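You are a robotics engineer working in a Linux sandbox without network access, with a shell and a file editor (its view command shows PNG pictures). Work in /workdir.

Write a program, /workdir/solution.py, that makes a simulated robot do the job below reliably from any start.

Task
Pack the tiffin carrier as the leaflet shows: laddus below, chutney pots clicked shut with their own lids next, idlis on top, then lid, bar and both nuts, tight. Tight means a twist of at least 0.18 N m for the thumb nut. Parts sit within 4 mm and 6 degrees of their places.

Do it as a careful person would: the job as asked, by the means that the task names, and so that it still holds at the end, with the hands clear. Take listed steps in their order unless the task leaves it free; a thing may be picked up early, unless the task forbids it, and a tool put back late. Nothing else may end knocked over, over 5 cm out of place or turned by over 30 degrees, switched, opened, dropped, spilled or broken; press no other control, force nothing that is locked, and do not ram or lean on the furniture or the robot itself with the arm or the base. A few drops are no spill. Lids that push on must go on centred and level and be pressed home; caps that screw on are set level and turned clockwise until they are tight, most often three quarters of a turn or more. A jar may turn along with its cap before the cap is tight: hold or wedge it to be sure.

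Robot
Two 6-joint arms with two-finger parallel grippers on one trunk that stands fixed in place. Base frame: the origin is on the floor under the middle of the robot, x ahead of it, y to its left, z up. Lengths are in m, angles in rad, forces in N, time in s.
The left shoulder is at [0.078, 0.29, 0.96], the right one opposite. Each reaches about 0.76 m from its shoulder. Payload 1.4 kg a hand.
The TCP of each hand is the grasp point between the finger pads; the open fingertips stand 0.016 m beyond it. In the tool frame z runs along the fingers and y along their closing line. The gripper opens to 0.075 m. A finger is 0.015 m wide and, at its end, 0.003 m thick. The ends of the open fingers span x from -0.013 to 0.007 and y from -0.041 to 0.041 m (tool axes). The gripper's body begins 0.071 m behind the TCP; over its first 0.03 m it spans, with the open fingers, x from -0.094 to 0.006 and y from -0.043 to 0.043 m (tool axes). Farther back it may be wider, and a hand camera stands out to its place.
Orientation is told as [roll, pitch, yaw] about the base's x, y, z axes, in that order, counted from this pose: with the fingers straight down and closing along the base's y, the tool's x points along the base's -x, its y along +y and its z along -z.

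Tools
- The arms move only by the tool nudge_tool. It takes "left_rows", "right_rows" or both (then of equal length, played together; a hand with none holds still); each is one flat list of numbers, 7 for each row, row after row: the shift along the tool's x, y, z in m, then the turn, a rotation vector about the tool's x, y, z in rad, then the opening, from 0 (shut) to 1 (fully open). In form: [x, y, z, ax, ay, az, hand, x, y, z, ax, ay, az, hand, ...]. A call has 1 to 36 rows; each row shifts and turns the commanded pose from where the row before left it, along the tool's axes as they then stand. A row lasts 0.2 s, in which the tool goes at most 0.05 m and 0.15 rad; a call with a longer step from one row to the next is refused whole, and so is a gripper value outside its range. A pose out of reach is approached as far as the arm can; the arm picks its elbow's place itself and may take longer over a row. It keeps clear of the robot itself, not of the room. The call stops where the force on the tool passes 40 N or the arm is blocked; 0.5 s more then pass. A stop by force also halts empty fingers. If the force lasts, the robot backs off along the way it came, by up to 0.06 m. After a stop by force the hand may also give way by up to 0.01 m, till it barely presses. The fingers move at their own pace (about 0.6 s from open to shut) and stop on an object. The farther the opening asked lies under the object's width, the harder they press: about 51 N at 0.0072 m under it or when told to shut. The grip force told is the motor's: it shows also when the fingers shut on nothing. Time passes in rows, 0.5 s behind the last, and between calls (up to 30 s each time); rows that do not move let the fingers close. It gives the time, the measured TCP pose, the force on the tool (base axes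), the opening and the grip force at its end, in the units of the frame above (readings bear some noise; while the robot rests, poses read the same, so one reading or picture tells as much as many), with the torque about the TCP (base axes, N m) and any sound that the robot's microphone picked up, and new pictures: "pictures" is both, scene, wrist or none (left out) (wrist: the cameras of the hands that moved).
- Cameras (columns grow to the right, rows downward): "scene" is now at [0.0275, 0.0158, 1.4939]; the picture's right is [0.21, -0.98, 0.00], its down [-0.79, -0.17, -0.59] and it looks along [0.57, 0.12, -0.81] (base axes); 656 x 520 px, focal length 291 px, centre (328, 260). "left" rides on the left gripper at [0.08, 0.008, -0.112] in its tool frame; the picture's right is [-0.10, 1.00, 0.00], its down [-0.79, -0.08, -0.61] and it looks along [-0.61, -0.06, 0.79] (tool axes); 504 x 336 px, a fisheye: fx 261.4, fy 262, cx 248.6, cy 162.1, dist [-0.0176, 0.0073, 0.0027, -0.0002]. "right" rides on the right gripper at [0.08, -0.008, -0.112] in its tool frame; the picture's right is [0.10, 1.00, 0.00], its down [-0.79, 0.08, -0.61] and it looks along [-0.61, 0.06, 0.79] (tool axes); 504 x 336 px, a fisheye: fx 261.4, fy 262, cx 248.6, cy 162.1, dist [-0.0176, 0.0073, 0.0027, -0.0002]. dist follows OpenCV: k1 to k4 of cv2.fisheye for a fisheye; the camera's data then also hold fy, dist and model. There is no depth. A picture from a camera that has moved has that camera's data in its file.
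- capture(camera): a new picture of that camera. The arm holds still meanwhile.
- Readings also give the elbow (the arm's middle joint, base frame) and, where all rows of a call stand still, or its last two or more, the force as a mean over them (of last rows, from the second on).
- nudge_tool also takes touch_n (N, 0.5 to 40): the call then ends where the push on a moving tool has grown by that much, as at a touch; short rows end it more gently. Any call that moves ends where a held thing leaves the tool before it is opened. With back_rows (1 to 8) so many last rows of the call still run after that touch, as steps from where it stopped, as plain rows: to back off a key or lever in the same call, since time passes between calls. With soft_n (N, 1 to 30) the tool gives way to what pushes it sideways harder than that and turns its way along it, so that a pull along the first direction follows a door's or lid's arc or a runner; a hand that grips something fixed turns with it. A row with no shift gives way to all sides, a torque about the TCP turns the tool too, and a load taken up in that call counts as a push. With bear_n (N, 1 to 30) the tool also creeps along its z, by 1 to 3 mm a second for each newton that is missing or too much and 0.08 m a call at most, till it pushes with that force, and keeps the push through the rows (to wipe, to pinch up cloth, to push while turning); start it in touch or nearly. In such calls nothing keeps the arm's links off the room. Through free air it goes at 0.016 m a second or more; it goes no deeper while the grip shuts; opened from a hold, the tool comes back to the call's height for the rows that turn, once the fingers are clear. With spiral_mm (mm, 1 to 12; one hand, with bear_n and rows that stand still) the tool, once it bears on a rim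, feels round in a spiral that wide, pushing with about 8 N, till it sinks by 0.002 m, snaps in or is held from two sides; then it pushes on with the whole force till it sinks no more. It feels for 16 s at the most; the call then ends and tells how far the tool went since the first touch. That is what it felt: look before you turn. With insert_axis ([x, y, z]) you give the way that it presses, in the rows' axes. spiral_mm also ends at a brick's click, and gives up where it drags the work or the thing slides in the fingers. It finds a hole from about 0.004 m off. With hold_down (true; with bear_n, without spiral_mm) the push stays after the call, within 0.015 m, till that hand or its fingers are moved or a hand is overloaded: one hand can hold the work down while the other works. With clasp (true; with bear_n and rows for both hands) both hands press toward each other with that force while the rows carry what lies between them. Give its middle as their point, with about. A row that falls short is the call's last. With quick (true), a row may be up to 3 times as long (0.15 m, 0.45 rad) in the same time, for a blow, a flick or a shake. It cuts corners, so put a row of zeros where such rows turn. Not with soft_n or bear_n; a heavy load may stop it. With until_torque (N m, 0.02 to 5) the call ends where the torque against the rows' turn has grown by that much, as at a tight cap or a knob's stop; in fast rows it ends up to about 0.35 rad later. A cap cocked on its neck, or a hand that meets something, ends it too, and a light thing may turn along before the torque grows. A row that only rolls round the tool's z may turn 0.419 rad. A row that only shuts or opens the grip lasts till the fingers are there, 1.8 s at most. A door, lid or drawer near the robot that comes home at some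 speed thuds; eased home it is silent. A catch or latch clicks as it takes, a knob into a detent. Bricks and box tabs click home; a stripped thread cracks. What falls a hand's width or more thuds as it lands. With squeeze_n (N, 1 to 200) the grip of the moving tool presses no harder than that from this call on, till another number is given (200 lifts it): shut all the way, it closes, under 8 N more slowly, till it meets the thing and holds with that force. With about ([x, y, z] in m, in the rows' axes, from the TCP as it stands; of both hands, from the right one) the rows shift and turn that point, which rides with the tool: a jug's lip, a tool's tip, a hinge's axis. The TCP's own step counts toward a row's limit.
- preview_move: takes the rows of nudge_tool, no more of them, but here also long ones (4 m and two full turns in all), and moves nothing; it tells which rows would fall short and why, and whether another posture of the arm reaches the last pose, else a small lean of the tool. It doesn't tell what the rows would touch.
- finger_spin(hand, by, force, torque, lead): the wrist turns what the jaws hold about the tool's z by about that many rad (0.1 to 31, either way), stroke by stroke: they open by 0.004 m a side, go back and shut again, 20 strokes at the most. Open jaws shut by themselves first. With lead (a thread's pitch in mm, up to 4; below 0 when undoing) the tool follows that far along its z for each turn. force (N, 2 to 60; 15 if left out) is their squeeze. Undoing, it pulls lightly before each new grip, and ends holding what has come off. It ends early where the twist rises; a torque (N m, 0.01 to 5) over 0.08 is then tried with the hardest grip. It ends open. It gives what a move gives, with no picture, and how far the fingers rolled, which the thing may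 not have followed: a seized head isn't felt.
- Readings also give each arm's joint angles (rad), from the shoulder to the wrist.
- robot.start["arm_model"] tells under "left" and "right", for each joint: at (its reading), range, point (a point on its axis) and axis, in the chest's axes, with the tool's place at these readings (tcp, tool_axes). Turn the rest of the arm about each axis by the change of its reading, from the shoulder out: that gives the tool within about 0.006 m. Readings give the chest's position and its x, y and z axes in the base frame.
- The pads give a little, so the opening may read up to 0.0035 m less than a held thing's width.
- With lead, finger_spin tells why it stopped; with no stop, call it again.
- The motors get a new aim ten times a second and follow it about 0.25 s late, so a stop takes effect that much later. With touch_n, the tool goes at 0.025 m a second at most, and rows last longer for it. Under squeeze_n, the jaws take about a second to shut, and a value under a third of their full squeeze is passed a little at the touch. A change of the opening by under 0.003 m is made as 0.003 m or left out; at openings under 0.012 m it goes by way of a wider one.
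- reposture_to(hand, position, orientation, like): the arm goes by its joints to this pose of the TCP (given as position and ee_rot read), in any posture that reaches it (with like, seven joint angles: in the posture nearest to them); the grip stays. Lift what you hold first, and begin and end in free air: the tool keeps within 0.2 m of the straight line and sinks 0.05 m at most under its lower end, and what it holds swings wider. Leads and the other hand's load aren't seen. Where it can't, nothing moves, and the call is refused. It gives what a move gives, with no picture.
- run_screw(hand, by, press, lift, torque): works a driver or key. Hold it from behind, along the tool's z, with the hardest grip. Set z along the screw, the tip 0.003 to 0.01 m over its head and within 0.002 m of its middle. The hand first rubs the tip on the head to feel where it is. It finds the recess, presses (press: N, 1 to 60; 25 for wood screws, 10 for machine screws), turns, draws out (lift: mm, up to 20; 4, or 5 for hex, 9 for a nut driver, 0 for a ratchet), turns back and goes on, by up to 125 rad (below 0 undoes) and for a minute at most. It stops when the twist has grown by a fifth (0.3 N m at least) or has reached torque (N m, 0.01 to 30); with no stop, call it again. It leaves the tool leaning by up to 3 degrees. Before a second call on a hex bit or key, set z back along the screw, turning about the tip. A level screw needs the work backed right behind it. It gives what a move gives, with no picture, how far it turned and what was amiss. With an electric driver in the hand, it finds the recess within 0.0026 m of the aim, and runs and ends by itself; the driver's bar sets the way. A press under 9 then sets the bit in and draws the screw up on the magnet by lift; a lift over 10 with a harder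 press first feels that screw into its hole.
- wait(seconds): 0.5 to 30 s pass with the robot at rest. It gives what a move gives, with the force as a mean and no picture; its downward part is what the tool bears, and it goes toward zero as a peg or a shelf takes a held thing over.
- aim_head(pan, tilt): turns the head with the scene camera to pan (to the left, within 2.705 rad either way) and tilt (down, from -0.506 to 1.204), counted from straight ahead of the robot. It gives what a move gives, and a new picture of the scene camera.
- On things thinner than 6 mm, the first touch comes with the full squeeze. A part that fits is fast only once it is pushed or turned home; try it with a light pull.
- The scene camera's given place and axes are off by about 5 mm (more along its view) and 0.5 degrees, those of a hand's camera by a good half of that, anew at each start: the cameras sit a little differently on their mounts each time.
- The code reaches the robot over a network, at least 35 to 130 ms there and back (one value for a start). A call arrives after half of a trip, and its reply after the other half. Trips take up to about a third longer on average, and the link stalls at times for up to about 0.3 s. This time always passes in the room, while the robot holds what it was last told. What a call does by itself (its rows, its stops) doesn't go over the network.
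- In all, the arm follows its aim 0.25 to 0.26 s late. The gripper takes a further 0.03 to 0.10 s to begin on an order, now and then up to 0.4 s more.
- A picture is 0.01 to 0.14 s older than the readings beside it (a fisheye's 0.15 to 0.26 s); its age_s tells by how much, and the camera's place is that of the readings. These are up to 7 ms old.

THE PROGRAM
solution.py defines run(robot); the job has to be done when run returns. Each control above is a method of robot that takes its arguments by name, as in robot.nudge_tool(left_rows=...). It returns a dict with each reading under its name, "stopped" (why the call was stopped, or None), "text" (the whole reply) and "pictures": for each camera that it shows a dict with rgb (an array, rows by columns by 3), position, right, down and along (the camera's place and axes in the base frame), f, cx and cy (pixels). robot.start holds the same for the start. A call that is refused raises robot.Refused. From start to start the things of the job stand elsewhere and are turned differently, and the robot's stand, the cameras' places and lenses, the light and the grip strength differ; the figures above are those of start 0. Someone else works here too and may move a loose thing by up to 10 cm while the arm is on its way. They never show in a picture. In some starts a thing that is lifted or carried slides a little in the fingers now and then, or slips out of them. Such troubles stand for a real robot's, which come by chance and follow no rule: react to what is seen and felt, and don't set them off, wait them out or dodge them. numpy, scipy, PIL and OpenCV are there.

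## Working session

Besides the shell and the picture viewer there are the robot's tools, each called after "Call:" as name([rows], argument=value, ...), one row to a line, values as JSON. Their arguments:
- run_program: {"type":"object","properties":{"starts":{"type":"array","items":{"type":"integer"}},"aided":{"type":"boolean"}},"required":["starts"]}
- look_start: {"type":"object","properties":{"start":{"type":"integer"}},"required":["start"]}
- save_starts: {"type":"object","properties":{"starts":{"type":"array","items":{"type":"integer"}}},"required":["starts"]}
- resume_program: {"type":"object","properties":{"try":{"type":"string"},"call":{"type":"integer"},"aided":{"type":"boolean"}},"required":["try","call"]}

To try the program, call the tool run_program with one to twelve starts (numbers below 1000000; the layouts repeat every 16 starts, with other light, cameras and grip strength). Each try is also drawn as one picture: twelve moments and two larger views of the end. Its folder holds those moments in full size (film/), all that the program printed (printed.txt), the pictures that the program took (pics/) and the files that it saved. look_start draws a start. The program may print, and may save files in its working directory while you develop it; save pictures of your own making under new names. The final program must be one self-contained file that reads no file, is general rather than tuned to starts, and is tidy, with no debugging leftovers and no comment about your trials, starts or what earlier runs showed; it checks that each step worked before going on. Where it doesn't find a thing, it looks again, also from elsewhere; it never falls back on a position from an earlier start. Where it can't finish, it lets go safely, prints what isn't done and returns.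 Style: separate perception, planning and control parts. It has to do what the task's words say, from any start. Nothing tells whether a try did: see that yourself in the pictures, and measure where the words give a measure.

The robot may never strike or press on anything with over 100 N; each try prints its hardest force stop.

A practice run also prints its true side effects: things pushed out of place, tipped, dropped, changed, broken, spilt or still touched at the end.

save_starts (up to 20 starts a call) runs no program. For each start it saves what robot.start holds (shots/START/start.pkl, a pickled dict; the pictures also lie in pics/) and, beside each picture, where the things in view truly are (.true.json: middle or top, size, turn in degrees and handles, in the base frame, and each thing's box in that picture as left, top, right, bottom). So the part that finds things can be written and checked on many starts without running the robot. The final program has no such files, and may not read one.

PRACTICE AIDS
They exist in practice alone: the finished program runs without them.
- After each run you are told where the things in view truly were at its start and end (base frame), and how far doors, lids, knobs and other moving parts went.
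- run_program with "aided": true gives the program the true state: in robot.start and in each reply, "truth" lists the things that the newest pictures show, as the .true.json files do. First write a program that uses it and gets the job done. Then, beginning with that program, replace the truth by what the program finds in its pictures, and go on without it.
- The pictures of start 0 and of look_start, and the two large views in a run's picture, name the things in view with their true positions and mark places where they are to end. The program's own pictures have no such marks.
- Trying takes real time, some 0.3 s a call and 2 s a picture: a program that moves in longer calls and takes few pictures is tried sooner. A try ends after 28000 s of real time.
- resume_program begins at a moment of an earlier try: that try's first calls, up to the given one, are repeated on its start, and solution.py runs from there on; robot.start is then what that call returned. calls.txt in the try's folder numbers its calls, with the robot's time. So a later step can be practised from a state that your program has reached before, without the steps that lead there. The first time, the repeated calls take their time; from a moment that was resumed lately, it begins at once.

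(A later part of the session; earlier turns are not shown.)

```bash
cd /workdir; cat src/f_plan.py src/g_control.py
```

```text
# =====================================================================================
# Planning: room for the hand, ways between poses, viewpoints, and how to hold things.
# A hand pose is planned as x, y, z, roll, pitch, yaw (see hand_pose).
# =====================================================================================

AMPLE_ROOM = 0.03
ARM_LENGTH = 0.3        # weighs a turn of the hand against a shift
TRUNK_FRONT, TRUNK_TOP = 0.10, 1.0
SIDE_ROOM = {"left": 0.25, "right": 0.10}   # how far past the outer edge of the trays an arm may swing
BACK_ROOM = 0.07                            # and how far past their far edge


def spheres_round(cans):
    """Small spheres along the lower and upper edges of cans."""
    rings = [ring(np.array([x, y, z]), r - 0.002, "", max(6, int(r / 0.0016)))[0]
             for x, y, _, r, bottom, top in cans for z in {bottom + 0.002, max(top - 0.002, bottom + 0.002)}]
    points = np.vstack(rings)
    return np.c_[points, np.full(len(points), 0.002)]


def distance_to_cans(spheres, cans):
    """Least gap between each set of spheres and the cans, which count as standing on the table."""
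    flat = np.float32(spheres.reshape(-1, 4))
    gaps = np.full(len(flat), AMPLE_ROOM, np.float32)
    index = np.arange(len(flat))
    x, y, z, r = flat.T
    for cx, cy, inner, outer, _, top in np.float32(cans[np.argsort(-cans[:, 5])]):
        low = z - r < top + AMPLE_ROOM
        if not low.all():
            index, x, y, z, r = (a[low] for a in (index, x, y, z, r))
        rho = np.sqrt((x - cx) ** 2 + (y - cy) ** 2)
        near = np.flatnonzero(rho - r < outer + AMPLE_ROOM)
        side = np.maximum(rho[near] - outer, inner - rho[near] if inner > 0 else -1)
        above = z[near] - top
        here = np.hypot(np.maximum(side, 0), np.maximum(above, 0)) + np.minimum(np.maximum(side, above), 0) - r[near]
        gaps[index[near]] = np.minimum(gaps[index[near]], here)
    return gaps.reshape(spheres.shape[:-1]).min(-1)


def path_length(way):
    steps = np.diff(way, axis=-2)
    return np.maximum(np.linalg.norm(steps[..., :3], axis=-1), ARM_LENGTH * np.linalg.norm(steps[..., 3:], axis=-1))


def subdivided(way, parts):
    t = (np.arange(parts) / parts)[:, None]
    legs = way[..., :-1, None, :] * (1 - t) + way[..., 1:, None, :] * t
    return np.concatenate([legs.reshape(way.shape[:-2] + (-1, 6)), way[..., -1:, :]], -2)


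class Planner:
    def __init__(self, world):
        self.world = world
        self.unknown_top = TABLE_Z + ROD_TOP     # things not found yet may stand this high
        self.dice = np.random.default_rng(0)

    def load(self, hand):
        """Spheres round what the hand holds, in its tool frame."""
        held = [thing for thing in self.world.things if thing.holder == hand]
        return np.vstack([np.zeros((0, 4))] + [carried(t.pose, spheres_round(t.part.cans())) for t in held])

    def obstacles(self, hand, without=()):
        world = self.world
        cans = [world.cans([*without] + [thing for thing in world.things if thing.holder == hand])]
        x, y = np.linspace(-1, 1, 21) * (TRAY_HALF_X - 0.006), np.linspace(-1, 1, 21) * (TRAY_HALF_Y - 0.006)
        rim = np.vstack([grid(x, y[[0, -1]], [0]), grid(x[[0, -1]], y, [0])])
        for tray in world.all(Tray):
            cans.append(np.c_[apply(tray.pose, rim)[:, :2], np.tile([0, 0.008, 0, TABLE_Z + TRAY_RIM - 0.004], (len(rim), 1))])
        cans.append([[*arm.kin.shoulder[:2], 0, 0.055, 0, 1.05] for arm in world.arms.values()])
        return np.vstack(cans)

    def room(self, hand, T, opening, cans, load=np.zeros((0, 4))):
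        """For each of a stack of hand poses: the least gap to anything, and the joints' slack."""
        arm = self.world.arms[hand]
        q = arm.solve(T)
        slack, gaps = arm.kin.slack(q), np.full(T.shape[:-2], -AMPLE_ROOM)
        reached = slack > -0.2
        own = carried(T[reached], np.vstack([hand_spheres(opening), load]))
        links = arm.link_spheres(q[reached])
        lowest = (own[..., 2] - own[..., 3]).min(-1)
        over_table = lowest - self.unknown_top
        over_table = np.where((self.unknown_top > TABLE_Z) | (over_table < 0), over_table, 3 * over_table)
        trunk = (np.maximum(own[..., 0] - TRUNK_FRONT, own[..., 2] - TRUNK_TOP) - own[..., 3]).min(-1)
        whole = np.concatenate([own[:, ::6], own[:, -len(load) - 12:], links], 1)
        gaps[reached] = np.min([distance_to_cans(own, cans), distance_to_cans(links[:, 9:], cans), over_table, trunk,
                                self.inside_bounds(whole), self.from_other_arm(hand, whole)], 0)
        return gaps, slack

    def inside_bounds(self, spheres):
        trays = np.array([tray.pose[:2, 3] for tray in self.world.all(Tray)])
        if len(trays) < 2:
            return np.full(len(spheres), AMPLE_ROOM)
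        x, y, z, r = np.moveaxis(spheres, -1, 0)
        left = trays[:, 1].max() + TRAY_HALF_Y + SIDE_ROOM["left"] - y
        right = y - (trays[:, 1].min() - TRAY_HALF_Y - SIDE_ROOM["right"])
        back = trays[:, 0].max() + TRAY_HALF_X + BACK_ROOM - x
        return (np.minimum(np.minimum(left, right), back) - r).min(-1) + 0.02

    def from_other_arm(self, hand, spheres):
        other = self.world.arms[other_hand(hand)].spheres()
        other = np.vstack([other[:-30:5], other[-30:]])
        gaps = np.full(len(spheres), AMPLE_ROOM)
        near = np.flatnonzero(np.abs(spheres[..., 1, None] - np.percentile(other[:, 1], [0, 50, 100])).min((1, 2)) < 0.14)
        for chunk in np.array_split(near, len(near) // 200 + 1):
            part = spheres[chunk]
            squares = ((part[..., :3] ** 2).sum(-1)[..., None] + (other[:, :3] ** 2).sum(-1)
                       - 2 * part[..., :3] @ other[:, :3].T)
            gaps[chunk] = (np.sqrt(np.abs(squares)) - part[..., 3:] - other[:, 3]).min((1, 2), initial=1.0) - 0.01
        return gaps

    def route(self, hand, goal, opening):
        """Corners of a clear way from where the hand is to the goal; a load is kept about level."""
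        ends = np.array([hand_coordinates(self.world.arms[hand].tool()), hand_coordinates(goal)])
        cans, load = self.obstacles(hand), self.load(hand)
        end_gaps, end_slack = self.room(hand, hand_pose(ends), opening, cans, load)
        if end_slack[1] < -0.02:
            raise Setback(f"the {hand} hand cannot reach that far")
        end_slack = np.maximum(end_slack, -0.05)

        def fault(ways, parts):
            poses = subdivided(ways, parts)
            gaps, slack = self.room(hand, hand_pose(poses), opening, cans, load)
            away = [np.linalg.norm(poses[..., :3] - end[:3], axis=-1) for end in ends]
            wanted = np.minimum(np.minimum(*(g - 0.002 + 0.2 * d for g, d in zip(end_gaps, away))), 0.018)
            return np.maximum((wanted - gaps).max(-1), 0) + 0.4 * np.maximum(min(0.06, *end_slack) - 0.005 - slack.min(-1), 0)

        if fault(ends[None], 30)[0] == 0:
            return ends
        middle = ends + [[0.15], [-0.15]] * (ends[1] - ends[0]) + [0, 0, 0.03, 0, 0, 0]
        spread = np.tile([0.06, 0.05, 0.05, 0.0, 0.05 if len(load) else 0.2, 0.3], (2, 1))
        best, least = None, np.inf
        for round_ in range(9):
            corners = middle + spread * self.dice.normal(size=(50, 2, 6)) * self.dice.uniform(0.2, 1.2, (50, 1, 1))
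            ways = np.concatenate([np.tile(ends[:1], (50, 1, 1)), corners, np.tile(ends[1:], (50, 1, 1))], 1)
            faults = fault(ways, 10)
            costs = 40 * faults + path_length(ways).sum(-1)
            order = np.argsort(costs)
            if costs[order[0]] < least:
                best, least, left_over = ways[order[0]], costs[order[0]], faults[order[0]]
            if left_over == 0 and round_ >= 1:
                break
            middle, spread = (best[1:3] + corners[order[:5]].mean(0)) / 2, spread * 0.85
        if left_over > 0.008:
            raise Setback(f"the {hand} hand finds no clear way")
        return best

    def timed(self, hand, way, opening, pace):
        """One pose for each row: slow where there is little room and toward the ends."""
        dense = subdivided(way, 24)
        along = np.r_[0, np.cumsum(path_length(dense))]
        gaps = self.room(hand, hand_pose(dense), opening, self.obstacles(hand), self.load(hand))[0]
        limits = np.clip(gaps, min(0.006, pace), pace)
        limits = (limits + 0.4 * np.abs(along[:, None] - along)).min(1)
        marks = [0.0]
        while marks[-1] < along[-1]:
            ease = min(0.004 + 0.7 * marks[-1], 0.0012 + 0.55 * (along[-1] - marks[-1]))
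            marks.append(min(marks[-1] + min(np.interp(marks[-1], along, limits), ease), along[-1]))
        return hand_pose(np.array([np.interp(marks[1:] or [0.0], along, column) for column in dense.T]).T)

    def viewpoints(self, hand, point, distances, count, opening=MAX_OPENING):
        """Hand poses, as unlike each other as may be, from which its camera has a point in plain view."""
        arm, n = self.world.arms[hand], 1200
        outward = bearing(point - arm.kin.shoulder)
        draw = self.dice.uniform
        R = (about(2, outward + draw(-0.4, 0.4, n)) @ about(1, -draw(-0.2, 0.6, n)) @ about(0, draw(-0.25, 0.25, n))
             @ about(2, draw(-1.3, 1.3, n)) @ FINGERS_DOWN)
        T = np.tile(np.eye(4), (n, 1, 1))
        T[:, :3, :3] = R
        T[:, :3, 3] = point - R @ arm.mount()[:3, 3] - (R @ unit([-0.33, 0, 0.94])) * draw(*distances, (n, 1))
        T = T[arm.slack(T) > 0.1]
        T = T[self.room(hand, T, opening, self.obstacles(hand), self.load(hand))[0] > 0.025]
        if len(T) == 0:
            return []
        q = arm.solve(T) * [2, 2, 2, 1.5, 1.5, 0.7]
        chosen = [np.linalg.norm(q - np.median(q, 0), axis=1).argmin()]
        while len(chosen) < count:
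            chosen.append(np.linalg.norm(q[:, None] - q[chosen], axis=2).min(1).argmax())
        tour = chosen[:1]
        while set(chosen) - set(tour):
            tour.append(min(set(chosen) - set(tour), key=lambda i: np.linalg.norm(q[i] - q[tour[-1]])))
        return list(T[tour])

    def ease(self, hand, T, opening, cans, lift, load=np.zeros((0, 4))):
        """How well poses suit the hand, as a gap in m: room round it, and reach there and lifted."""
        arm = self.world.arms[hand]
        raised = T.copy()
        raised[..., 2, 3] += lift
        ease = 0.1 * np.minimum(arm.slack(T), arm.slack(raised) + 0.02) - 0.001
        fit = ease > 0
        ease[fit] = np.minimum(ease[fit], self.room(hand, T[fit], opening, cans, load)[0])
        return ease


# =====================================================================================
# Control. The joints are soft and stick: long moves lead each joint by its friction,
# and the last millimetre is made with short pulses.
# =====================================================================================

STIFFNESS = np.array([80.0, 80.0, 80.0, 10.0, 10.0, 10.0])
LAG = np.array([0.0, 0.0, 0.0, 0.08, 0.08, 0.08])
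ROW_TIME, MOST_ROWS = 0.2, 36
FULL_SQUEEZE = 200
JOINT_SETS = grid(*[[0, 1]] * 6)[1:]


class Friction:
    """Learns for each joint how far its aim must lead it: a bias, and a band to either side."""

    def __init__(self, kin):
        self.kin = kin
        self.state = np.zeros((6, 2))
        self.doubt = np.tile(np.eye(2) * 0.005 ** 2, (6, 1, 1))
        self.stick = np.zeros((6, 3))       # what a pulse needs on top of that, by its direction

    def band(self, q):
        torques = np.abs(self.kin.weight_torques(q))
        return np.array([0.008, 0.005, 0.010, 0.019, 0.019, 0.015]) + torques * [0, 0.0022, 0.001, 0.004, 0.004, 0]

    def lead(self, q, side):
        return self.state[:, 0] + side * (self.band(q) + self.state[:, 1])

    def pulse(self, q, step):
        side = np.sign(step)
        return self.lead(q, 1.1 * side) + side * self.stick[np.arange(6), side.astype(int)] + step / 0.9

    def learn_move(self, q, side, lead, travel):
        self.doubt += np.diag([(0.0003 + 0.002 * travel) ** 2, (0.0002 + 0.0015 * travel) ** 2])
        self.stick *= np.exp(-20 * travel)
        H = np.stack([np.ones(6), side], 1)
        spread = np.einsum("jab,jb->ja", self.doubt, H)
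        gain = spread / ((spread * H).sum(1) + 0.002 ** 2)[:, None] * np.abs(side)[:, None]
        self.state += gain * np.clip(lead - self.lead(q, side), -0.008, 0.008)[:, None]
        self.doubt -= gain[:, :, None] * spread[:, None, :]

    def learn_pulse(self, step, moved):
        side = np.sign(step)
        short = side * (step - moved)
        short = np.where(side * moved < 0.4 * np.abs(step), np.maximum(short, 0.0025), short)
        index = np.arange(6), side.astype(int)
        self.stick[index] = np.clip(self.stick[index] + 0.55 * np.abs(side) * np.clip(short, -0.006, 0.006), -0.012, 0.014)


class Tolerance:
    """How exactly a point that rides with the hand is to be placed."""

    def __init__(self, across, height, lean, yaw):
        self.limits = np.array([across, across, height, lean, lean, yaw])

    def error(self, at, goal, point):
        shift = apply(goal, point) - apply(at, point)
        return np.r_[shift, turn_vector(goal[:3, :3] @ at[:3, :3].T)] / self.limits


class Hand:
    def __init__(self, robot, world, planner, name):
        self.robot, self.world, self.planner, self.name = robot, world, planner, name
        self.arm = world.arms[name]
        self.friction = Friction(self.arm.kin)
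        self.aim = self.arm.q       # joint angles of the commanded pose
        self.in_step = False        # whether aim is known to be what the robot was told
        self.opening = MAX_OPENING  # as commanded
        self.squeeze = FULL_SQUEEZE
        self.reply = robot.start

    @property
    def at(self):
        return self.arm.tool()

    @property
    def width(self):
        return self.arm.opening

    @property
    def held(self):
        return next((thing for thing in self.world.things if thing.holder == self.name), None)

    # ---- calls ----

    def take_readings(self, reply, way=()):
        self.reply = reply
        for name, arm in self.world.arms.items():
            arm.read(reply, way if name == self.name else ())

    def synchronise(self):
        """Makes the commanded pose a known one: where the hand is."""
        T = self.arm.kin.tool(self.arm.q)
        c = [float(v) for v in hand_coordinates(T)]
        self.aim = self.arm.q
        try:
            self.take_readings(self.robot.reposture_to(hand=self.name, position=c[:3], orientation=c[3:],
                                                       like=[float(v) for v in np.insert(self.arm.q, 2, 0.0)]))
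            self.in_step = True
        except self.robot.Refused:
            self.in_step = False

    def send(self, aims, way=(), **options):
        """Plays joint aims, one a row. Raises a Setback if the robot stops short."""
        limits, rows, last = self.arm.kin.limits, [], self.aim
        for aim in np.clip(aims, limits[:, 0] + 0.003, limits[:, 1] - 0.003):
            distance, angle = gap(*self.arm.kin.tool(np.array([last, aim])))
            count = int(max(distance / 0.046, angle / 0.138)) + 1
            between = np.linspace(last, aim, count + 1)
            T = self.arm.kin.tool(between)
            rows += [(move_of(inverse(T[i]) @ T[i + 1]), between[i + 1]) for i in range(count)]
            last = aim
        batches = np.array_split(np.arange(len(rows)), (len(rows) - 1) // MOST_ROWS + 1)
        for batch in batches:
            flat = [float(v) for i in batch for v in (*rows[i][0], self.opening / MAX_OPENING)]
            reply = self.robot.nudge_tool(**{self.name + "_rows": flat}, **options)
            stopped = reply["stopped"] or ("commanded pose is now" in reply["text"] and "it fell short")
            self.take_readings(reply, way if batch is batches[-1] and not stopped else ())
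            self.aim = rows[batch[-1]][1]
            if stopped:
                self.aim, self.in_step = self.arm.q, False
                raise Stopped(f"the {self.name} hand was stopped: {stopped}")

    # ---- moves ----

    def exert(self, q, force, point):
        """Lead of the joints with which a point of the hand pushes with a force."""
        T, P, A = self.arm.kin.chain(q)
        lever = (T[..., :3, :3] @ point + T[..., :3, 3])[..., None, :] - P
        return (np.cross(lever, force) * A).sum(-1) / STIFFNESS

    def bearing_load(self, q):
        """Lead of the joints that carries what the hand holds."""
        thing = self.held
        return self.exert(q, thing.part.weight * EZ, thing.pose[:3, 3]) if thing else 0 * q

    def relaxed(self, q):
        """The aim at which no joint strains against its friction."""
        return q + self.friction.lead(q, 0) + self.bearing_load(q)

    def follow(self, poses, free=True):
        """Takes the real hand through poses, one a row; free says that it touches nothing."""
        arm, way, flank = self.arm, [self.arm.q], self.arm.side
        for T in poses:
            flank = arm.side_after(flank, arm.solve(T, flank) - way[-1])
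            way.append(arm.solve(T, flank))
            if arm.kin.slack(way[-1]) < -0.07:
                raise Setback(f"the {self.name} hand cannot reach that far")
        self.follow_joints(np.array(way), free)

    def follow_joints(self, way, free=True):
        way = np.vstack([way, way[-1], way[-1]])
        way[1:-1] = (way[:-2] + 2 * way[1:-1] + way[2:]) / 4
        steps, sides = np.diff(way, axis=0), [np.zeros(6)]
        for before, step in zip([steps[0], *steps], steps):
            turning = (before * sides[-1] > 0.003) & (step * sides[-1] < 0)
            sides.append(np.clip(sides[-1] + np.where(turning, 0, step / 0.0015), -1, 1))
        way, sides = way[1:], np.array(sides[1:])
        aims = way + self.friction.lead(way, sides) + self.bearing_load(way) + LAG * steps / ROW_TIME
        before = self.arm.q
        self.send(np.vstack([aims, aims[-1], self.relaxed(way[-1])]), way[:-4])
        steady = (np.abs(sides[-7:].sum(0)) == len(sides[-7:])) & (np.abs(steps[-8:].sum(0)) > 0.006) & free
        self.friction.learn_move(self.arm.q, sides[-1] * steady, aims[-1] - self.bearing_load(way[-1]) - self.arm.q,
                                 min(np.linalg.norm(way[-1] - before), 1.0))

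    def go(self, goal, pace=0.028):
        """Goes to a pose by a clear way."""
        if not self.in_step:
            self.synchronise()
        opening = max(self.width, self.opening)
        self.follow(self.planner.timed(self.name, self.planner.route(self.name, goal, opening), opening, pace))

    def straight(self, goal, pace=0.012, free=True):
        way = np.array([hand_coordinates(self.at), hand_coordinates(goal)])
        self.follow(self.planner.timed(self.name, way, self.width, pace), free)

    def pulse(self, step, learn=True):
        """Moves joints by a few mrad; those whose step is zero stay put."""
        before = self.arm.q
        aim = before + self.friction.pulse(before, step) + self.bearing_load(before)
        self.send([aim, aim, self.relaxed(before + step)])
        if learn:
            self.friction.learn_pulse(step, self.arm.q - before)

    def best_step(self, error, tolerance, point):
        """The pulse that leaves the least error, seeing that each joint that moves adds scatter."""
        arm = self.arm
        T, P, A = arm.kin.chain(arm.q)
        J = np.vstack([np.cross(A, apply(T, point) - P).T, A.T]) / tolerance.limits[:, None]
        weights = (J ** 2).sum(0)
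        Js = J * JOINT_SETS[:, None, :]
        steps = np.linalg.solve(Js.transpose(0, 2, 1) @ Js + np.diag(0.02 * weights), (error @ Js)[..., None])[..., 0]
        costs = (((error - steps @ J.T) ** 2).sum(1) + (weights * (0.0007 ** 2 * JOINT_SETS + (0.25 * steps) ** 2)).sum(1))
        step = np.clip(steps[costs.argmin()], -0.015, 0.015)
        return step + (arm.side_after(arm.side, np.sign(step)) - arm.side) * arm.errors[ArmModel.PLAY]

    def settle(self, goal, tolerance, point=np.zeros(3), tries=12):
        """Corrects the pose till a point of the hand is within the tolerance."""
        for _ in range(tries):
            error = tolerance.error(self.at, goal, point)
            if max(np.hypot(*error[:2]), *np.abs(error[2:])) < 1:
                return True
            self.pulse(self.best_step(error, tolerance, point))
        return False

    def set_grip(self, opening, squeeze=FULL_SQUEEZE, rows=3):
        self.opening = float(np.clip(opening, 0.0, MAX_OPENING))
        options = {} if squeeze == self.squeeze else {"squeeze_n": squeeze}
        self.squeeze = squeeze
        self.send([self.aim] * rows, **options)

    def look(self, tries=1):
        picture = self.world.develop(self.name, self.robot.capture(camera=self.name)["pictures"][self.name])
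        self.world.observe(picture, tries)
        return picture
```

```bash
cd /workdir; cat src/h_job.py dev/harness.py dev/trial.py dev/lib.py dev/feas.py dev/synth.py
```

```text
# =====================================================================================
# The job.
# =====================================================================================

PARKED = {"left": (0.14, 0.48, 0.99, 0.0, 0.0, 0.9), "right": (0.21, -0.30, 1.0, 0.0, 0.0, 0.0)}
PARTS = {"left": [(Tin(), 3), (Lid(), 1)],
         "right": [(Laddu(), 4), (Idli(), 4), (Cap("red"), 1), (Cap("green"), 1), (Pot("red"), 1), (Pot("green"), 1),
                   (Bar(), 1), (Nut(), 2)]}


def first_spread(part):
    spread = on_level(0.004, 0.08 if part.period else 0.0)
    spread[2] = LADDU_CUP if isinstance(part, Laddu) else 0.0
    return spread


class Job:
    def __init__(self, robot):
        self.robot = robot
        self.world = World(robot.start)
        self.planner = Planner(self.world)
        self.hands = {name: Hand(robot, self.world, self.planner, name) for name in HANDS}
        self.trays, self.frame, self.seat_votes = {}, None, {}

    # ---- looking round ----

    def park(self, hand):
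        hand.go(hand_pose(PARKED[hand.name]))

    def overview(self, pan=0.1, tilt=0.98):
        reply = self.robot.aim_head(pan=pan, tilt=tilt)
        self.hands["left"].take_readings(reply)
        picture = self.world.develop("scene", reply["pictures"]["scene"])
        self.world.observe(picture, 3)
        return picture

    def find_layout(self):
        world = self.world
        for hand in self.hands.values():
            self.park(hand)
        for pan, tilt in ((0.1, 0.98), (0.35, 0.9), (-0.2, 0.9), (0.1, 1.15)):
            picture = self.overview(pan, tilt)
            for T in world.find_trays(picture):
                if all(gap(T, tray.pose)[0] > 0.2 for tray in world.all(Tray)):
                    world.track(picture, world.add(Tray(), T, on_level(0.01, 0.04)), 3)
            if len(world.all(Tray)) == 2:
                self.trays = dict(zip(HANDS, sorted(world.all(Tray), key=lambda tray: -tray.pose[1, 3])))
                middle = np.mean([tray.pose[:3, 3] for tray in self.trays.values()], 0)
                for T in world.find(picture, Frame(), middle, 0.24, TABLE_Z):
                    if world.ground(T[:3, 3]) == TABLE_Z:
                        self.frame = world.add(Frame(), T, on_level(0.005, 0.1))
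                        self.frame.packed = True
                        world.track(picture, self.frame)
                        self.planner.unknown_top = TABLE_Z + TRAY_FLOOR + HANDLE_Z + HANDLE_R
                        return
        raise Setback("the trays and the frame were not found")

    def stock(self, side):
        return [thing for thing in self.world.things if any(thing.part is part for part, _ in PARTS[side])]

    def missing(self, side, credit=0):
        counts = [(part, count - sum(t.part is part and t.credit >= credit for t in self.world.things))
                  for part, count in PARTS[side]]
        return [(part, count) for part, count in counts if count > 0]

    def take_stock(self, picture, side):
        world = self.world
        for thing in self.stock(side):
            if thing.credit <= 0 or thing.sight == "missed" and thing.credit < 3:
                world.remove(thing)
        for part, count in self.missing(side):
            for T in world.find(picture, part, self.trays[side].pose[:3, 3], 0.2):
                if count > 0 and world.is_vacant(part, T):
                    world.track(picture, world.add(part, T, first_spread(part)))
                    count -= 1
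        for tin in world.all(Tin):
            if tin.sight == "seen":
                self.seat_votes[tin] = self.seat_votes.get(tin, 0.0) + world.seat_evidence(picture, tin)

    def tour(self, hand, point, distances, count, tries=2):
        """Yields pictures of a point from several sides."""
        for view in self.planner.viewpoints(hand.name, point, distances, count, hand.opening):
            if hand.arm.slack(view) > 0.03:
                try:
                    hand.go(view)
                except Setback:
                    continue
                yield hand.look(tries)

    def calibrate(self, side):
        """Fixes an arm's errors by the edges of its tray, till several views in a row agree."""
        hand, tray = self.hands[side], self.trays[side]
        before = self.world.state()
        for _ in range(3):
            agreed = 0
            for count in (1, 4):
                for _ in self.tour(hand, tray.pose[:3, 3] - 0.08 * EX, (0.29, 0.38), count, 3):
                    agreed += 1 if tray.sight == "seen" and tray.share > 0.65 else -1
            if agreed >= 3:
                return
            self.world.restore(before)
        raise Setback(f"the {side} hand's camera does not show its tray where it should")

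    def survey(self, side):
        """Looks at a tray from many sides: this finds its parts and calibrates the arm further."""
        hand, tray = self.hands[side], self.trays[side]
        self.calibrate(side)
        for offset, count in ((0.01, 4), (0.08, 2), (-0.03, 3), (0.1, 3), (0.03, 4)):
            for picture in self.tour(hand, tray.pose[:3, 3] + offset * EX, (0.22, 0.33), count):
                self.take_stock(picture, side)
            if not self.missing(side, credit=2):
                break
        if self.missing(side, credit=1):
            raise Setback("not found: " + ", ".join(part.name for part, _ in self.missing(side, credit=1)))
        list(self.tour(hand, self.frame.pose[:3, 3] + 0.04 * EZ, (0.26, 0.38), 2, 3))
        self.park(hand)
"""Dev only: logs calls, snapshots the world at each picture, checkpoints the job for resume_program."""
import pickle, time, glob, os, traceback, builtins
import allcode
from allcode import *
np.set_printoptions(precision=1, suppress=True, linewidth=220)
STD = ('clock', 'left_', 'right_', 'chest', 'head pan', 'stops so', 'left joints allow', 'right joints allow', 'taken')
class Proxy:
    def __init__(s, robot): s._r = robot; s.start = robot.start; s.Refused = robot.Refused; s.n = 0; s.clock = robot.start['clock']; s.log = open('calls.pkl', 'wb'); s.truth = {}; s.job = None
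    def __reduce__(s): return (str, ('robot',))
    def __getattr__(s, name):
        def call(**kw):
            r = getattr(s._r, name)(**kw); s.n += 1; s.clock = r.get('clock', s.clock)
            if r.get('truth'): s.truth = r['truth']
            ex = [l for l in r['text'].split('\n') if not l.startswith(STD)]
            if ex or r.get('stopped'): say('   >>', name, r.get('stopped'), ex)
            pickle.dump((s.n, name, kw, r), s.log); s.log.flush()
            return r
        return call
R = None; VERBOSE = dict(move=True, look=True)
def say(*a): print('[%d]' % R.n, *a, file=LOG, flush=True)
def tell(*a): say(*a); print('[%d]' % R.n, *a)
def mm(v): return np.round(np.asarray(v) * 1e3, 1)
def instrument():
    snaps = open('snaps.pkl', 'wb'); moves = open('moves.pkl', 'wb')
    develop, observe = World.develop, World.observe
    def develop2(w, cam, shot):
        pickle.dump((R.n, cam, None, w), snaps); snaps.flush(); return develop(w, cam, shot)
    def observe2(w, p, tries=1):
        c0 = w.camera(p); before = {t: t.pose for t in w.things}; observe(w, p, tries); d = move_of(inverse(c0) @ w.camera(p))
        def one(t):
            g = gap(before[t], t.pose)
            return '%s%s%.0f%s' % (t.part.name[:3] + ('C' if isinstance(t.part, Cap) else ''), {'seen': ':', 'missed': '!'}[t.sight], t.share * 100, '(%.1f,%.1f)' % (g[0] * 1e3, np.degrees(g[1])) if g[0] > .0007 or t.holder else '')
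        if VERBOSE['look']: say('look', p.camera[0], 'cam %.1fmm %.2fdeg' % (np.linalg.norm(d[:3]) * 1e3, np.degrees(np.linalg.norm(d[3:]))), ' '.join(one(t) for t in w.things if t.sight != 'unseen'))
    World.develop, World.observe = develop2, observe2
    fj, pulse, settle = Hand.follow_joints, Hand.pulse, Hand.settle
    def fj2(h, way, free=True):
        q0, st = h.arm.q, h.friction.state.copy(); fj(h, way, free); k = h.arm.kin; e = h.arm.q - way[-1]; T = k.tool(way[-1]); A = k.tool(h.arm.q)
        pickle.dump((R.n, 'follow', h.name, way, h.arm.q, st, h.friction.state.copy(), str(h.held)), moves); moves.flush()
        if VERBOSE['move']: say('  move', h.name[0], len(way), mm(h.at[:3, 3]).round(), 'err', mm(A[:3, 3] - T[:3, 3]), '%.1fdeg' % np.degrees(gap(A, T)[1]), 'dq', mm(e).round(), 'bend %.2f' % (h.arm.q[2] + k.zero[2] + np.pi / 2), 'F', h.reply[h.name + '_ft_force'], 'w', mm(h.width))
    def pulse2(h, step, learn=True):
        q0, st = h.arm.q, h.friction.stick.copy(); pulse(h, step, learn)
        pickle.dump((R.n, 'pulse', h.name, q0, step, h.arm.q, st, h.friction.state.copy(), str(h.held)), moves); moves.flush()
        if VERBOSE['move']: say('     pulse', mm(step), 'got', mm(h.arm.q - q0))
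    def settle2(h, goal, tol, point=np.zeros(3), tries=12):
        n = R.n; e0 = tol.error(h.at, goal, point) * tol.limits; ok = settle(h, goal, tol, point, tries)
        say('  settle', ok, R.n - n, 'pulses', mm(e0), '->', mm(tol.error(h.at, goal, point) * tol.limits)); return ok
    Hand.follow_joints, Hand.pulse, Hand.settle = fj2, pulse2, settle2
def checkpoint(job, tag):
    pickle.dump((R.n, R.clock, tag, job), open('ck_%04d.pkl' % R.n, 'wb')); say('CHECKPOINT', tag)
def restore(robot):
    for f in sorted(glob.glob('/workdir/runs/*/ck_*.pkl'), reverse=True):
        try: n, clock, tag, job = pickle.load(open(f, 'rb'))
        except Exception: continue
        if abs(clock - robot.start['clock']) < 0.25 and all(np.abs(a.q - np.array(robot.start[h + '_joint angles'])[JOINT_SLOTS]).max() < 0.004 for h, a in job.world.arms.items()):
            job.robot = robot
            for h in job.hands.values(): h.robot = robot
            robot.n = n; print('restored', f, tag); return job, tag
    raise SystemExit('no checkpoint')
def main(robot, name):
    global R, LOG
    LOG = open('log.txt', 'w'); pickle.dump(robot.start, open('start.pkl', 'wb'))
    R = Proxy(robot); instrument(); t = time.time()
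    import trial
    try:
        job, tag = restore(R) if robot.start['clock'] > 0 else (Job(R), None)
        getattr(trial, name)(job, tag)
    except Exception: traceback.print_exc(file=LOG); LOG.flush(); print(traceback.format_exc()[-500:])
    print('calls', R.n, 'clock', R.clock, 'real %.0f' % (time.time() - t), 'cpu %.0f' % time.process_time())
from harness import *
import harness
def show(job):
    for t in job.world.things: say('  ', t, mm(job.world.where(t)[:3, 3]), '%.1f' % np.degrees(yaw_of(t.pose)), '%.2f' % job.seat_votes.get(t, 0))
    for a in job.world.arms.values(): say(a.hand, *mm(a.errors).reshape(6, 6))
def survey(job, tag):
    job.find_layout(); job.survey('right'); job.survey('left'); job.planner.unknown_top = TABLE_Z
    show(job); checkpoint(job, 'surveyed')
    w = job.world; h = job.hands['right']
    for kind, dz, dist, n in ((Bar, .02, (.15, .22), 3), (Nut, .005, (.14, .19), 3)):
        for v in job.planner.viewpoints('right', w.all(kind)[0].pose[:3, 3] + dz * EZ, dist, n):
            h.go(v); h.settle(v, Tolerance(.00035, .0007, .015, .005)); h.look()
    for z, n in ((.12, 5), (.03, 2)):
        list(job.tour(h, job.frame.pose[:3, 3] + z * EZ, (.17, .26), n))
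    job.park(h); show(job)
def landing(job, tag):
    harness.VERBOSE['move'] = True
    rec = []; dice = np.random.default_rng(1); h = job.hands['right']
    for P in ((.36, -.05, .95, 0, -.4, .6), (.50, -.28, .85, 0, -.5, 0)):
        h.go(hand_pose(P)); q0 = h.arm.q; s = np.array([1, 1, 1, -1, 1, 1.])
        for B, nb, nf in ((.010, 2, 3), (.016, 2, 3), (.006, 2, 2)):
            for k in range(8):
                t = q0 + dice.uniform(-.003, .003, 6); f = h.friction
                back = t - s * B + f.lead(q0, -1.15 * s); aim = t + f.lead(q0, s); before = h.arm.q
                h.send([back] * nb + [aim] * nf + [h.relaxed(t)])
                rec.append(('land', P, B, before, t, h.arm.q)); say(B, mm(t - before), 'miss', mm(h.arm.q - t))
        for side in (1, -1):
            for amp in (1.5, 1.7, 1.9, 2.1, 2.3, 1.9, 1.9):
                before = h.arm.q; f = h.friction
                h.send([before + f.lead(q0, amp * side * s), before + f.lead(q0, -.8 * side * s), h.relaxed(before)])
                rec.append(('kick', P, amp * side, before, h.arm.q)); say('kick', amp * side, mm((h.arm.q - before) * s))
    pickle.dump(rec, open('rec.pkl', 'wb'))
import glob, pickle, sys, time
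sys.path.insert(0,'/workdir/dev')
from allcode import *
import allcode
def stream(f):
    with open(f,'rb') as h:
        while True:
            try: yield pickle.load(h)
            except EOFError: return
def rundir(run): return sorted(glob.glob('/workdir/runs/%s*'%run))[0]
def snaps(run,want=None):
    C={n:r for n,_,_,r in stream(rundir(run)+'/calls.pkl') if r.get('pictures') and (want is None or n in want)}
    return {n:(cam,C[n]['pictures'][cam],w) for n,cam,_,w in stream(rundir(run)+'/snaps.pkl') if n in C}
def ck(run,n=''): return pickle.load(open(sorted(glob.glob(rundir(run)+'/ck_%s*.pkl'%n))[-1],'rb'))[3]
np.set_printoptions(precision=2,suppress=True,linewidth=220)
def overlay(w,pic,sc=2,things=None,rot=True):
    im=cv2.resize((255*(np.clip(pic.rgb[...,::-1],0,255)/255.)**.75).astype(np.uint8),None,fx=sc,fy=sc,interpolation=cv2.INTER_CUBIC)
    e=cv2.resize(pic.free,None,fx=sc,fy=sc,interpolation=cv2.INTER_NEAREST); im[cv2.morphologyEx(e,cv2.MORPH_GRADIENT,np.ones((2,2),np.uint8))>0]=(255,200,0)
    for t in things or w.things:
        if t.lost or t.covered: continue
        T=w.where(t); sh=w.shown(pic,t.part,T,[t])
        if not sh.any(): continue
        T=inverse(w.camera(pic))@T; X,D,O,rows=(a[sh] for a in joined(t.part.outline(inverse(T)[:3,3])))
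        at,ta,n=pic.project_edges(apply(T,X),D@T[:3,:3].T,O@T[:3,:3].T); off=pic.seek_edges(at,ta,n,rows,2.0)
        for a,o,f in zip(at,off,pic.is_free(at)):
            if f: cv2.circle(im,tuple(np.round(((a+.5)*sc-.5)*16).astype(int)),int(8+2*sc),(0,255,0) if abs(o)<.8 else (0,0,255),-1,cv2.LINE_AA,shift=4)
    return cv2.rotate(im,cv2.ROTATE_180) if rot and pic.camera!='scene' else im
def tile(a,cols,out='/workdir/dev/v.png'):
    h=max(i.shape[0] for i in a); w=max(i.shape[1] for i in a); a=[np.pad(i,((0,h-i.shape[0]),(0,w-i.shape[1]),(0,0))) for i in a]
    while len(a)%cols: a.append(a[0]*0)
    cv2.imwrite(out,np.vstack([np.hstack(a[i:i+cols]) for i in range(0,len(a),cols)]))
exec(open('/workdir/dev/synth.py').read().split("if __name__")[0])
def pinch(c,inset):
    return hand_pose(c)@pose(p=[0.0005+0.4*inset,0,inset-0.016])
YAWS=np.arange(-np.pi,np.pi,np.pi/12); TILTS=np.arange(-0.1,0.95,0.1)
def round_holds(z,inset,tilts=TILTS,rolls=(0,)):
    c=grid([0],[0],[z],rolls,-np.asarray(tilts),YAWS); return pinch(c,inset).reshape(-1,len(YAWS),4,4)
def twofold(T): return np.stack([T,flat_pose(0,0,0,np.pi)@T],1)
def tin_holds():
    a,s,t=grid(np.radians(np.arange(50,131,10)),[1,-1],TILTS[1:]).T
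    c=np.c_[(TIN_R-.002)*heading(a)+EZ*(TIN_H-.014),0*a,-t,a+s*np.pi/2]; return twofold(pinch(c,.006))
def bar_holds():
    c=grid([0],[0],[HANDLE_Z-.006],[0],-TILTS,[np.pi/2]); return twofold(pinch(c,.008))
H=dict(tin=(tin_holds(),.018,.012),lid=(twofold(round_holds(.013,.004).reshape(-1,4,4)[::1]),.05,.04),
  laddu=(round_holds(LADDU_R,.005,TILTS[::2],(-.4,-.2,0,.2,.4)).reshape(1,-1,4,4),.048,.039),
  idli=(round_holds(.0115,.005,TILTS,(-.15,0,.15)),.052,.043),pot=(round_holds(POT_H-.007,.005),.056,.047),cap=(round_holds(.007,.004),.06,.053),
  bar=(bar_holds(),.066,.06),nut=(round_holds(.009,.004),.04,.034))
def dividers(T):
    t=np.linspace(-.055,.055,37); P=apply(T,np.vstack([grid(t,[0],[0]),grid([0],t,[0])]))
    return np.c_[P[:,:2],np.tile([0,.0015,0,T[2,3]+DIVIDER_H],(len(P),1))]
def cans_at(part,T):
    c=np.array(part.cans(),float); f=apply(T,c[:,[0,1,4]]); return np.c_[f[:,:2],c[:,2:4],f[:,2],f[:,2]+c[:,5]-c[:,4]]
def ease(j,hand,T,opening,cans,lift):
    sh=T.shape[:-2]; return j.planner.ease(hand,T.reshape(-1,4,4),opening,cans,lift).reshape(sh)
def picks(j):
    w=j.world; out={}; tins=w.all(Tin)
    def one(key,t,kind,hand,gone,lift): out[key]=ease(j,hand,t.pose@H[kind][0],H[kind][1],j.planner.obstacles(hand,[t,j.frame]+gone),lift).max(1)
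    one('t0',tins[0],'tin','left',[],.02); one('t1',tins[2],'tin','left',tins[:1],.03); one('t2',tins[1],'tin','left',[tins[0],tins[2]],.02); one('lid',w.all(Lid)[0],'lid','left',tins,.02)
    for k,t in enumerate(w.all(Pot)): one('p%d'%k,t,'pot','right',w.all(Laddu),.03)
    for k,t in enumerate(w.all(Cap)[::-1]): one('c%d'%k,t,'cap','right',w.all(Laddu)+w.all(Pot),.03)
    one('idli',w.all(Idli)[0],'idli','right',w.all(Laddu)+w.all(Pot)+w.all(Cap),.03)
    rest=w.all(Laddu)+w.all(Pot)+w.all(Cap)+w.all(Idli)
    one('bar',w.all(Bar)[0],'bar','right',rest,.03)
    for k,t in enumerate(w.all(Nut)): one('n%d'%k,t,'nut','right',rest+w.all(Bar),.03)
    return out
def places(j,F,pk,only=None):
    fr=cans_at(Frame(),F); tin=[F@pose(p=[0,0,PLATE_H+.045*k]) for k in range(4)]; out={}
    def e(hand,T,kind,cans,lift,op=2): return ease(j,hand,T@H[kind][0],H[kind][op],np.vstack(cans),lift)
    if only in (None,'left'):
        top=F@pose(p=[0,0,ROD_TOP-TIN_EAR_Z+.005])
        for k in range(3):
            a=np.minimum(e('left',tin[k],'tin',[fr],.0),e('left',top,'tin',[fr],.045)).max(1); out['t%d'%k]=np.minimum(a,pk['t%d'%k]).max()
        out['lid']=np.minimum(e('left',F@pose(p=[0,0,ROD_TOP]),'lid',[fr],.01).max(1),pk['lid']).max()
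    if only in (None,'right'):
        q=[.032*heading(a) for a in np.pi/4+np.pi/2*np.arange(4)]
        out['lad']=[e('right',tin[0]@pose(p=x+EZ*(TIN_FLOOR+.003)),'laddu',[fr,cans_at(Tin(),tin[0]),dividers(tin[0])],.05).max() for x in q]
        out['idl']=[np.minimum(e('right',tin[2]@pose(p=x+EZ*(TIN_FLOOR+.008)),'idli',[fr,cans_at(Tin(),tin[2]),dividers(tin[2])],.045).max(1),pk['idli']).max() for x in q]
        s=np.sign(F[1,0]); seats=[tin[1]@pose(p=[s*k*SEAT_X,0,TIN_FLOOR]) for k in (1,-1)]; base=[fr,cans_at(Tin(),tin[1])]
        out['pot']=[np.minimum(e('right',seats[k],'pot',base,.05).max(1),pk['p%d'%k]).max() for k in range(2)]
        out['cap']=[np.minimum(e('right',seats[k]@pose(p=EZ*.019),'cap',base+[cans_at(Pot('red'),seats[1-k])],.03).max(1),pk['c%d'%k]).max() for k in range(2)]
        out['bar']=np.minimum(e('right',F@pose(p=[0,0,ROD_TOP]),'bar',[fr],.01).max(1),pk['bar']).max()
    return out
fmt=lambda o:' '.join('%s %s'%(k,np.round(np.asarray(v)*1e3).astype(int)) for k,v in o.items())
if __name__=='__main__':
  for s in map(int,sys.argv[1:]):
    j=synth(s); t0=time.time(); pk=picks(j); print(s,'pick',fmt({k:v.max() for k,v in pk.items()}),'%.1fs'%(time.time()-t0))
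    L,R=j.trays['left'].pose,j.trays['right'].pose; x=(L[0,3]+R[0,3])/2-.16+.025; yr=apply(R,[-.13,.155,0])[1]+.085; yl=apply(L,[-.13,-.155,0])[1]-.085
    print('  x %.3f y %.3f..%.3f'%(x,yr,yl))
    b=bearing(np.array([x-.06,yr+.3]))
    for rel in (-90,-70,-45,-20,0,20,45,70):
        t0=time.time(); print('  rel',rel,'abs %.0f'%(np.degrees(b)+rel),fmt(places(j,flat_pose(x,yr,TABLE_Z,b+np.radians(rel)),pk)),'%.1fs'%(time.time()-t0))
exec(open('/workdir/dev/lib.py').read())
import json
from fake import Fake
def synth(s,back=-0.018):
    f=Fake(s); j=Job(f); w=j.world; T={}
    for a in w.arms.values(): a.errors[6]=back; a.errors[10]=-.02; a.errors[3]=-.02; a.errors[1]=.01
    for fn in glob.glob(f'/workdir/shots/{s}/pics/*.true.json'):
        for t in json.load(open(fn))['things']: T[(t['name'],tuple(t['centre']))]=t
    o=lambda n:sorted([(*t['centre'][:2],np.radians(t['yaw'])) for t in T.values() if t['name']==n])
    z=TABLE_Z+TRAY_FLOOR; sp=np.zeros(6)
    four=o('divided tin')+o('pot tin')+o('tiffin lid'); c=np.mean(four,0); d=np.array(four[1])-four[0]
    j.trays={'left':w.add(Tray(),flat_pose(c[0],c[1],TABLE_Z,np.arctan2(d[1],d[0])),sp)}
    pots=np.array(o('chutney pot')); yaw=pots[0,2]+np.pi/2; c=pots.mean(0)[:2]-.036*heading(yaw)[:2]; R=flat_pose(*c,TABLE_Z,yaw); j.trays['right']=w.add(Tray(),R,sp)
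    j.frame=w.add(Frame(),flat_pose(*o('tiffin frame')[0][:2],TABLE_Z,o('tiffin frame')[0][2]),sp); j.frame.packed=True
    for k,(x,y,a) in enumerate(four): w.add(Tin() if k<3 else Lid(),flat_pose(x,y,z,a),sp)
    at=lambda x,y,dz=0,a=0:R@flat_pose(x,y,TRAY_FLOOR+dz,a)
    for y in (.108,.036,-.036,-.108): w.add(Laddu(),at(-.108,y,.002),sp); w.add(Idli(),at(-.036,y),sp)
    for p,y in ((Pot('green'),.108),(Cap('red'),.036),(Cap('green'),-.036),(Pot('red'),-.108)): w.add(p,at(.036,y),sp)
    w.add(Bar(),at(.108,.048,0,np.pi/2),sp); w.add(Nut(),at(.122,-.063),sp); w.add(Nut(),at(.104,-.119),sp)
    j.planner.unknown_top=TABLE_Z
    for h in HANDS: w.arms[h].q=w.arms[h].solve(hand_pose(PARKED[h]))
    return j
if __name__=='__main__':
    ims=[]
    for s in range(16):
        j=synth(s); w=j.world; st=j.robot.start; p=w.develop('scene',st['pictures']['scene']); p.free[:]=1
        x=np.arange(.75,.1,-.002); y=np.arange(.7,-.6,-.002)[::1]; P=grid(x,y,[TABLE_Z]).reshape(len(x),len(y),3)
        px=np.float32(p.pixel(apply(inverse(p.stated),P))); im=cv2.remap(np.ascontiguousarray(st['pictures']['scene']['rgb'][...,::-1]),px[...,0],px[...,1],cv2.INTER_LINEAR)
        uv=lambda q:(int((.7-q[1])/.002),int((.75-q[0])/.002))
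        for t in j.trays.values(): cv2.polylines(im,[np.array([uv(apply(t.pose,[a*.16,b*.155,0])) for a,b in ((1,1),(1,-1),(-1,-1),(-1,1))])],True,(0,255,0))
        for sy in (.3,-.3): cv2.circle(im,uv((.06,sy)),int(.42/.002),(0,255,255))
        cv2.putText(im,str(s),(5,30),0,1,(0,0,255),2); ims.append(cv2.resize(im,None,fx=.58,fy=.58,interpolation=cv2.INTER_AREA))
    tile(ims,4)
```

View /workdir/start0/pics/000_scene.png

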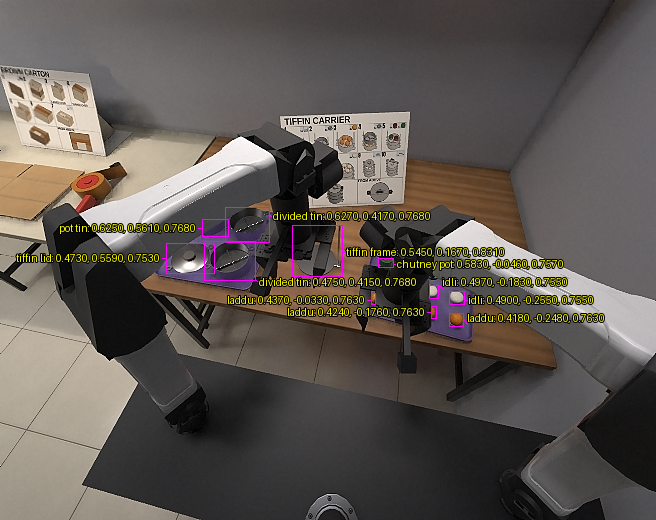

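```bash
cd /workdir/runs; ls; for d in 011_*; do echo $d; stat -c '%y %n' $d/start.pkl $d/log.txt; tail -2 $d/printed.txt; done; nproc; free -g
```

```text
002_start1
003_start1
004_start1
005_start1
006_start0
007_start0
007_start6
008_start6
009_start6
010_start6
011_start1
011_start11
011_start6
012_start11
011_start1
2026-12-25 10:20:36.948956633 +0000 011_start1/start.pkl
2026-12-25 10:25:36.640817472 +0000 011_start1/log.txt
calls 121 clock 308.3 real 300 cpu 17
011_start11
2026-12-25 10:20:36.782821125 +0000 011_start11/start.pkl
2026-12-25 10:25:57.104816553 +0000 011_start11/log.txt
calls 149 clock 339.0 real 320 cpu 15
011_start6
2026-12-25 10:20:35.864336689 +0000 011_start6/start.pkl
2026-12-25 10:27:58.836811086 +0000 011_start6/log.txt
calls 175 clock 455.0 real 443 cpu 24
2
               total        used        free      shared  buff/cache   available
Mem:               3           0           3           0           0           3
Swap:              0           0           0
```

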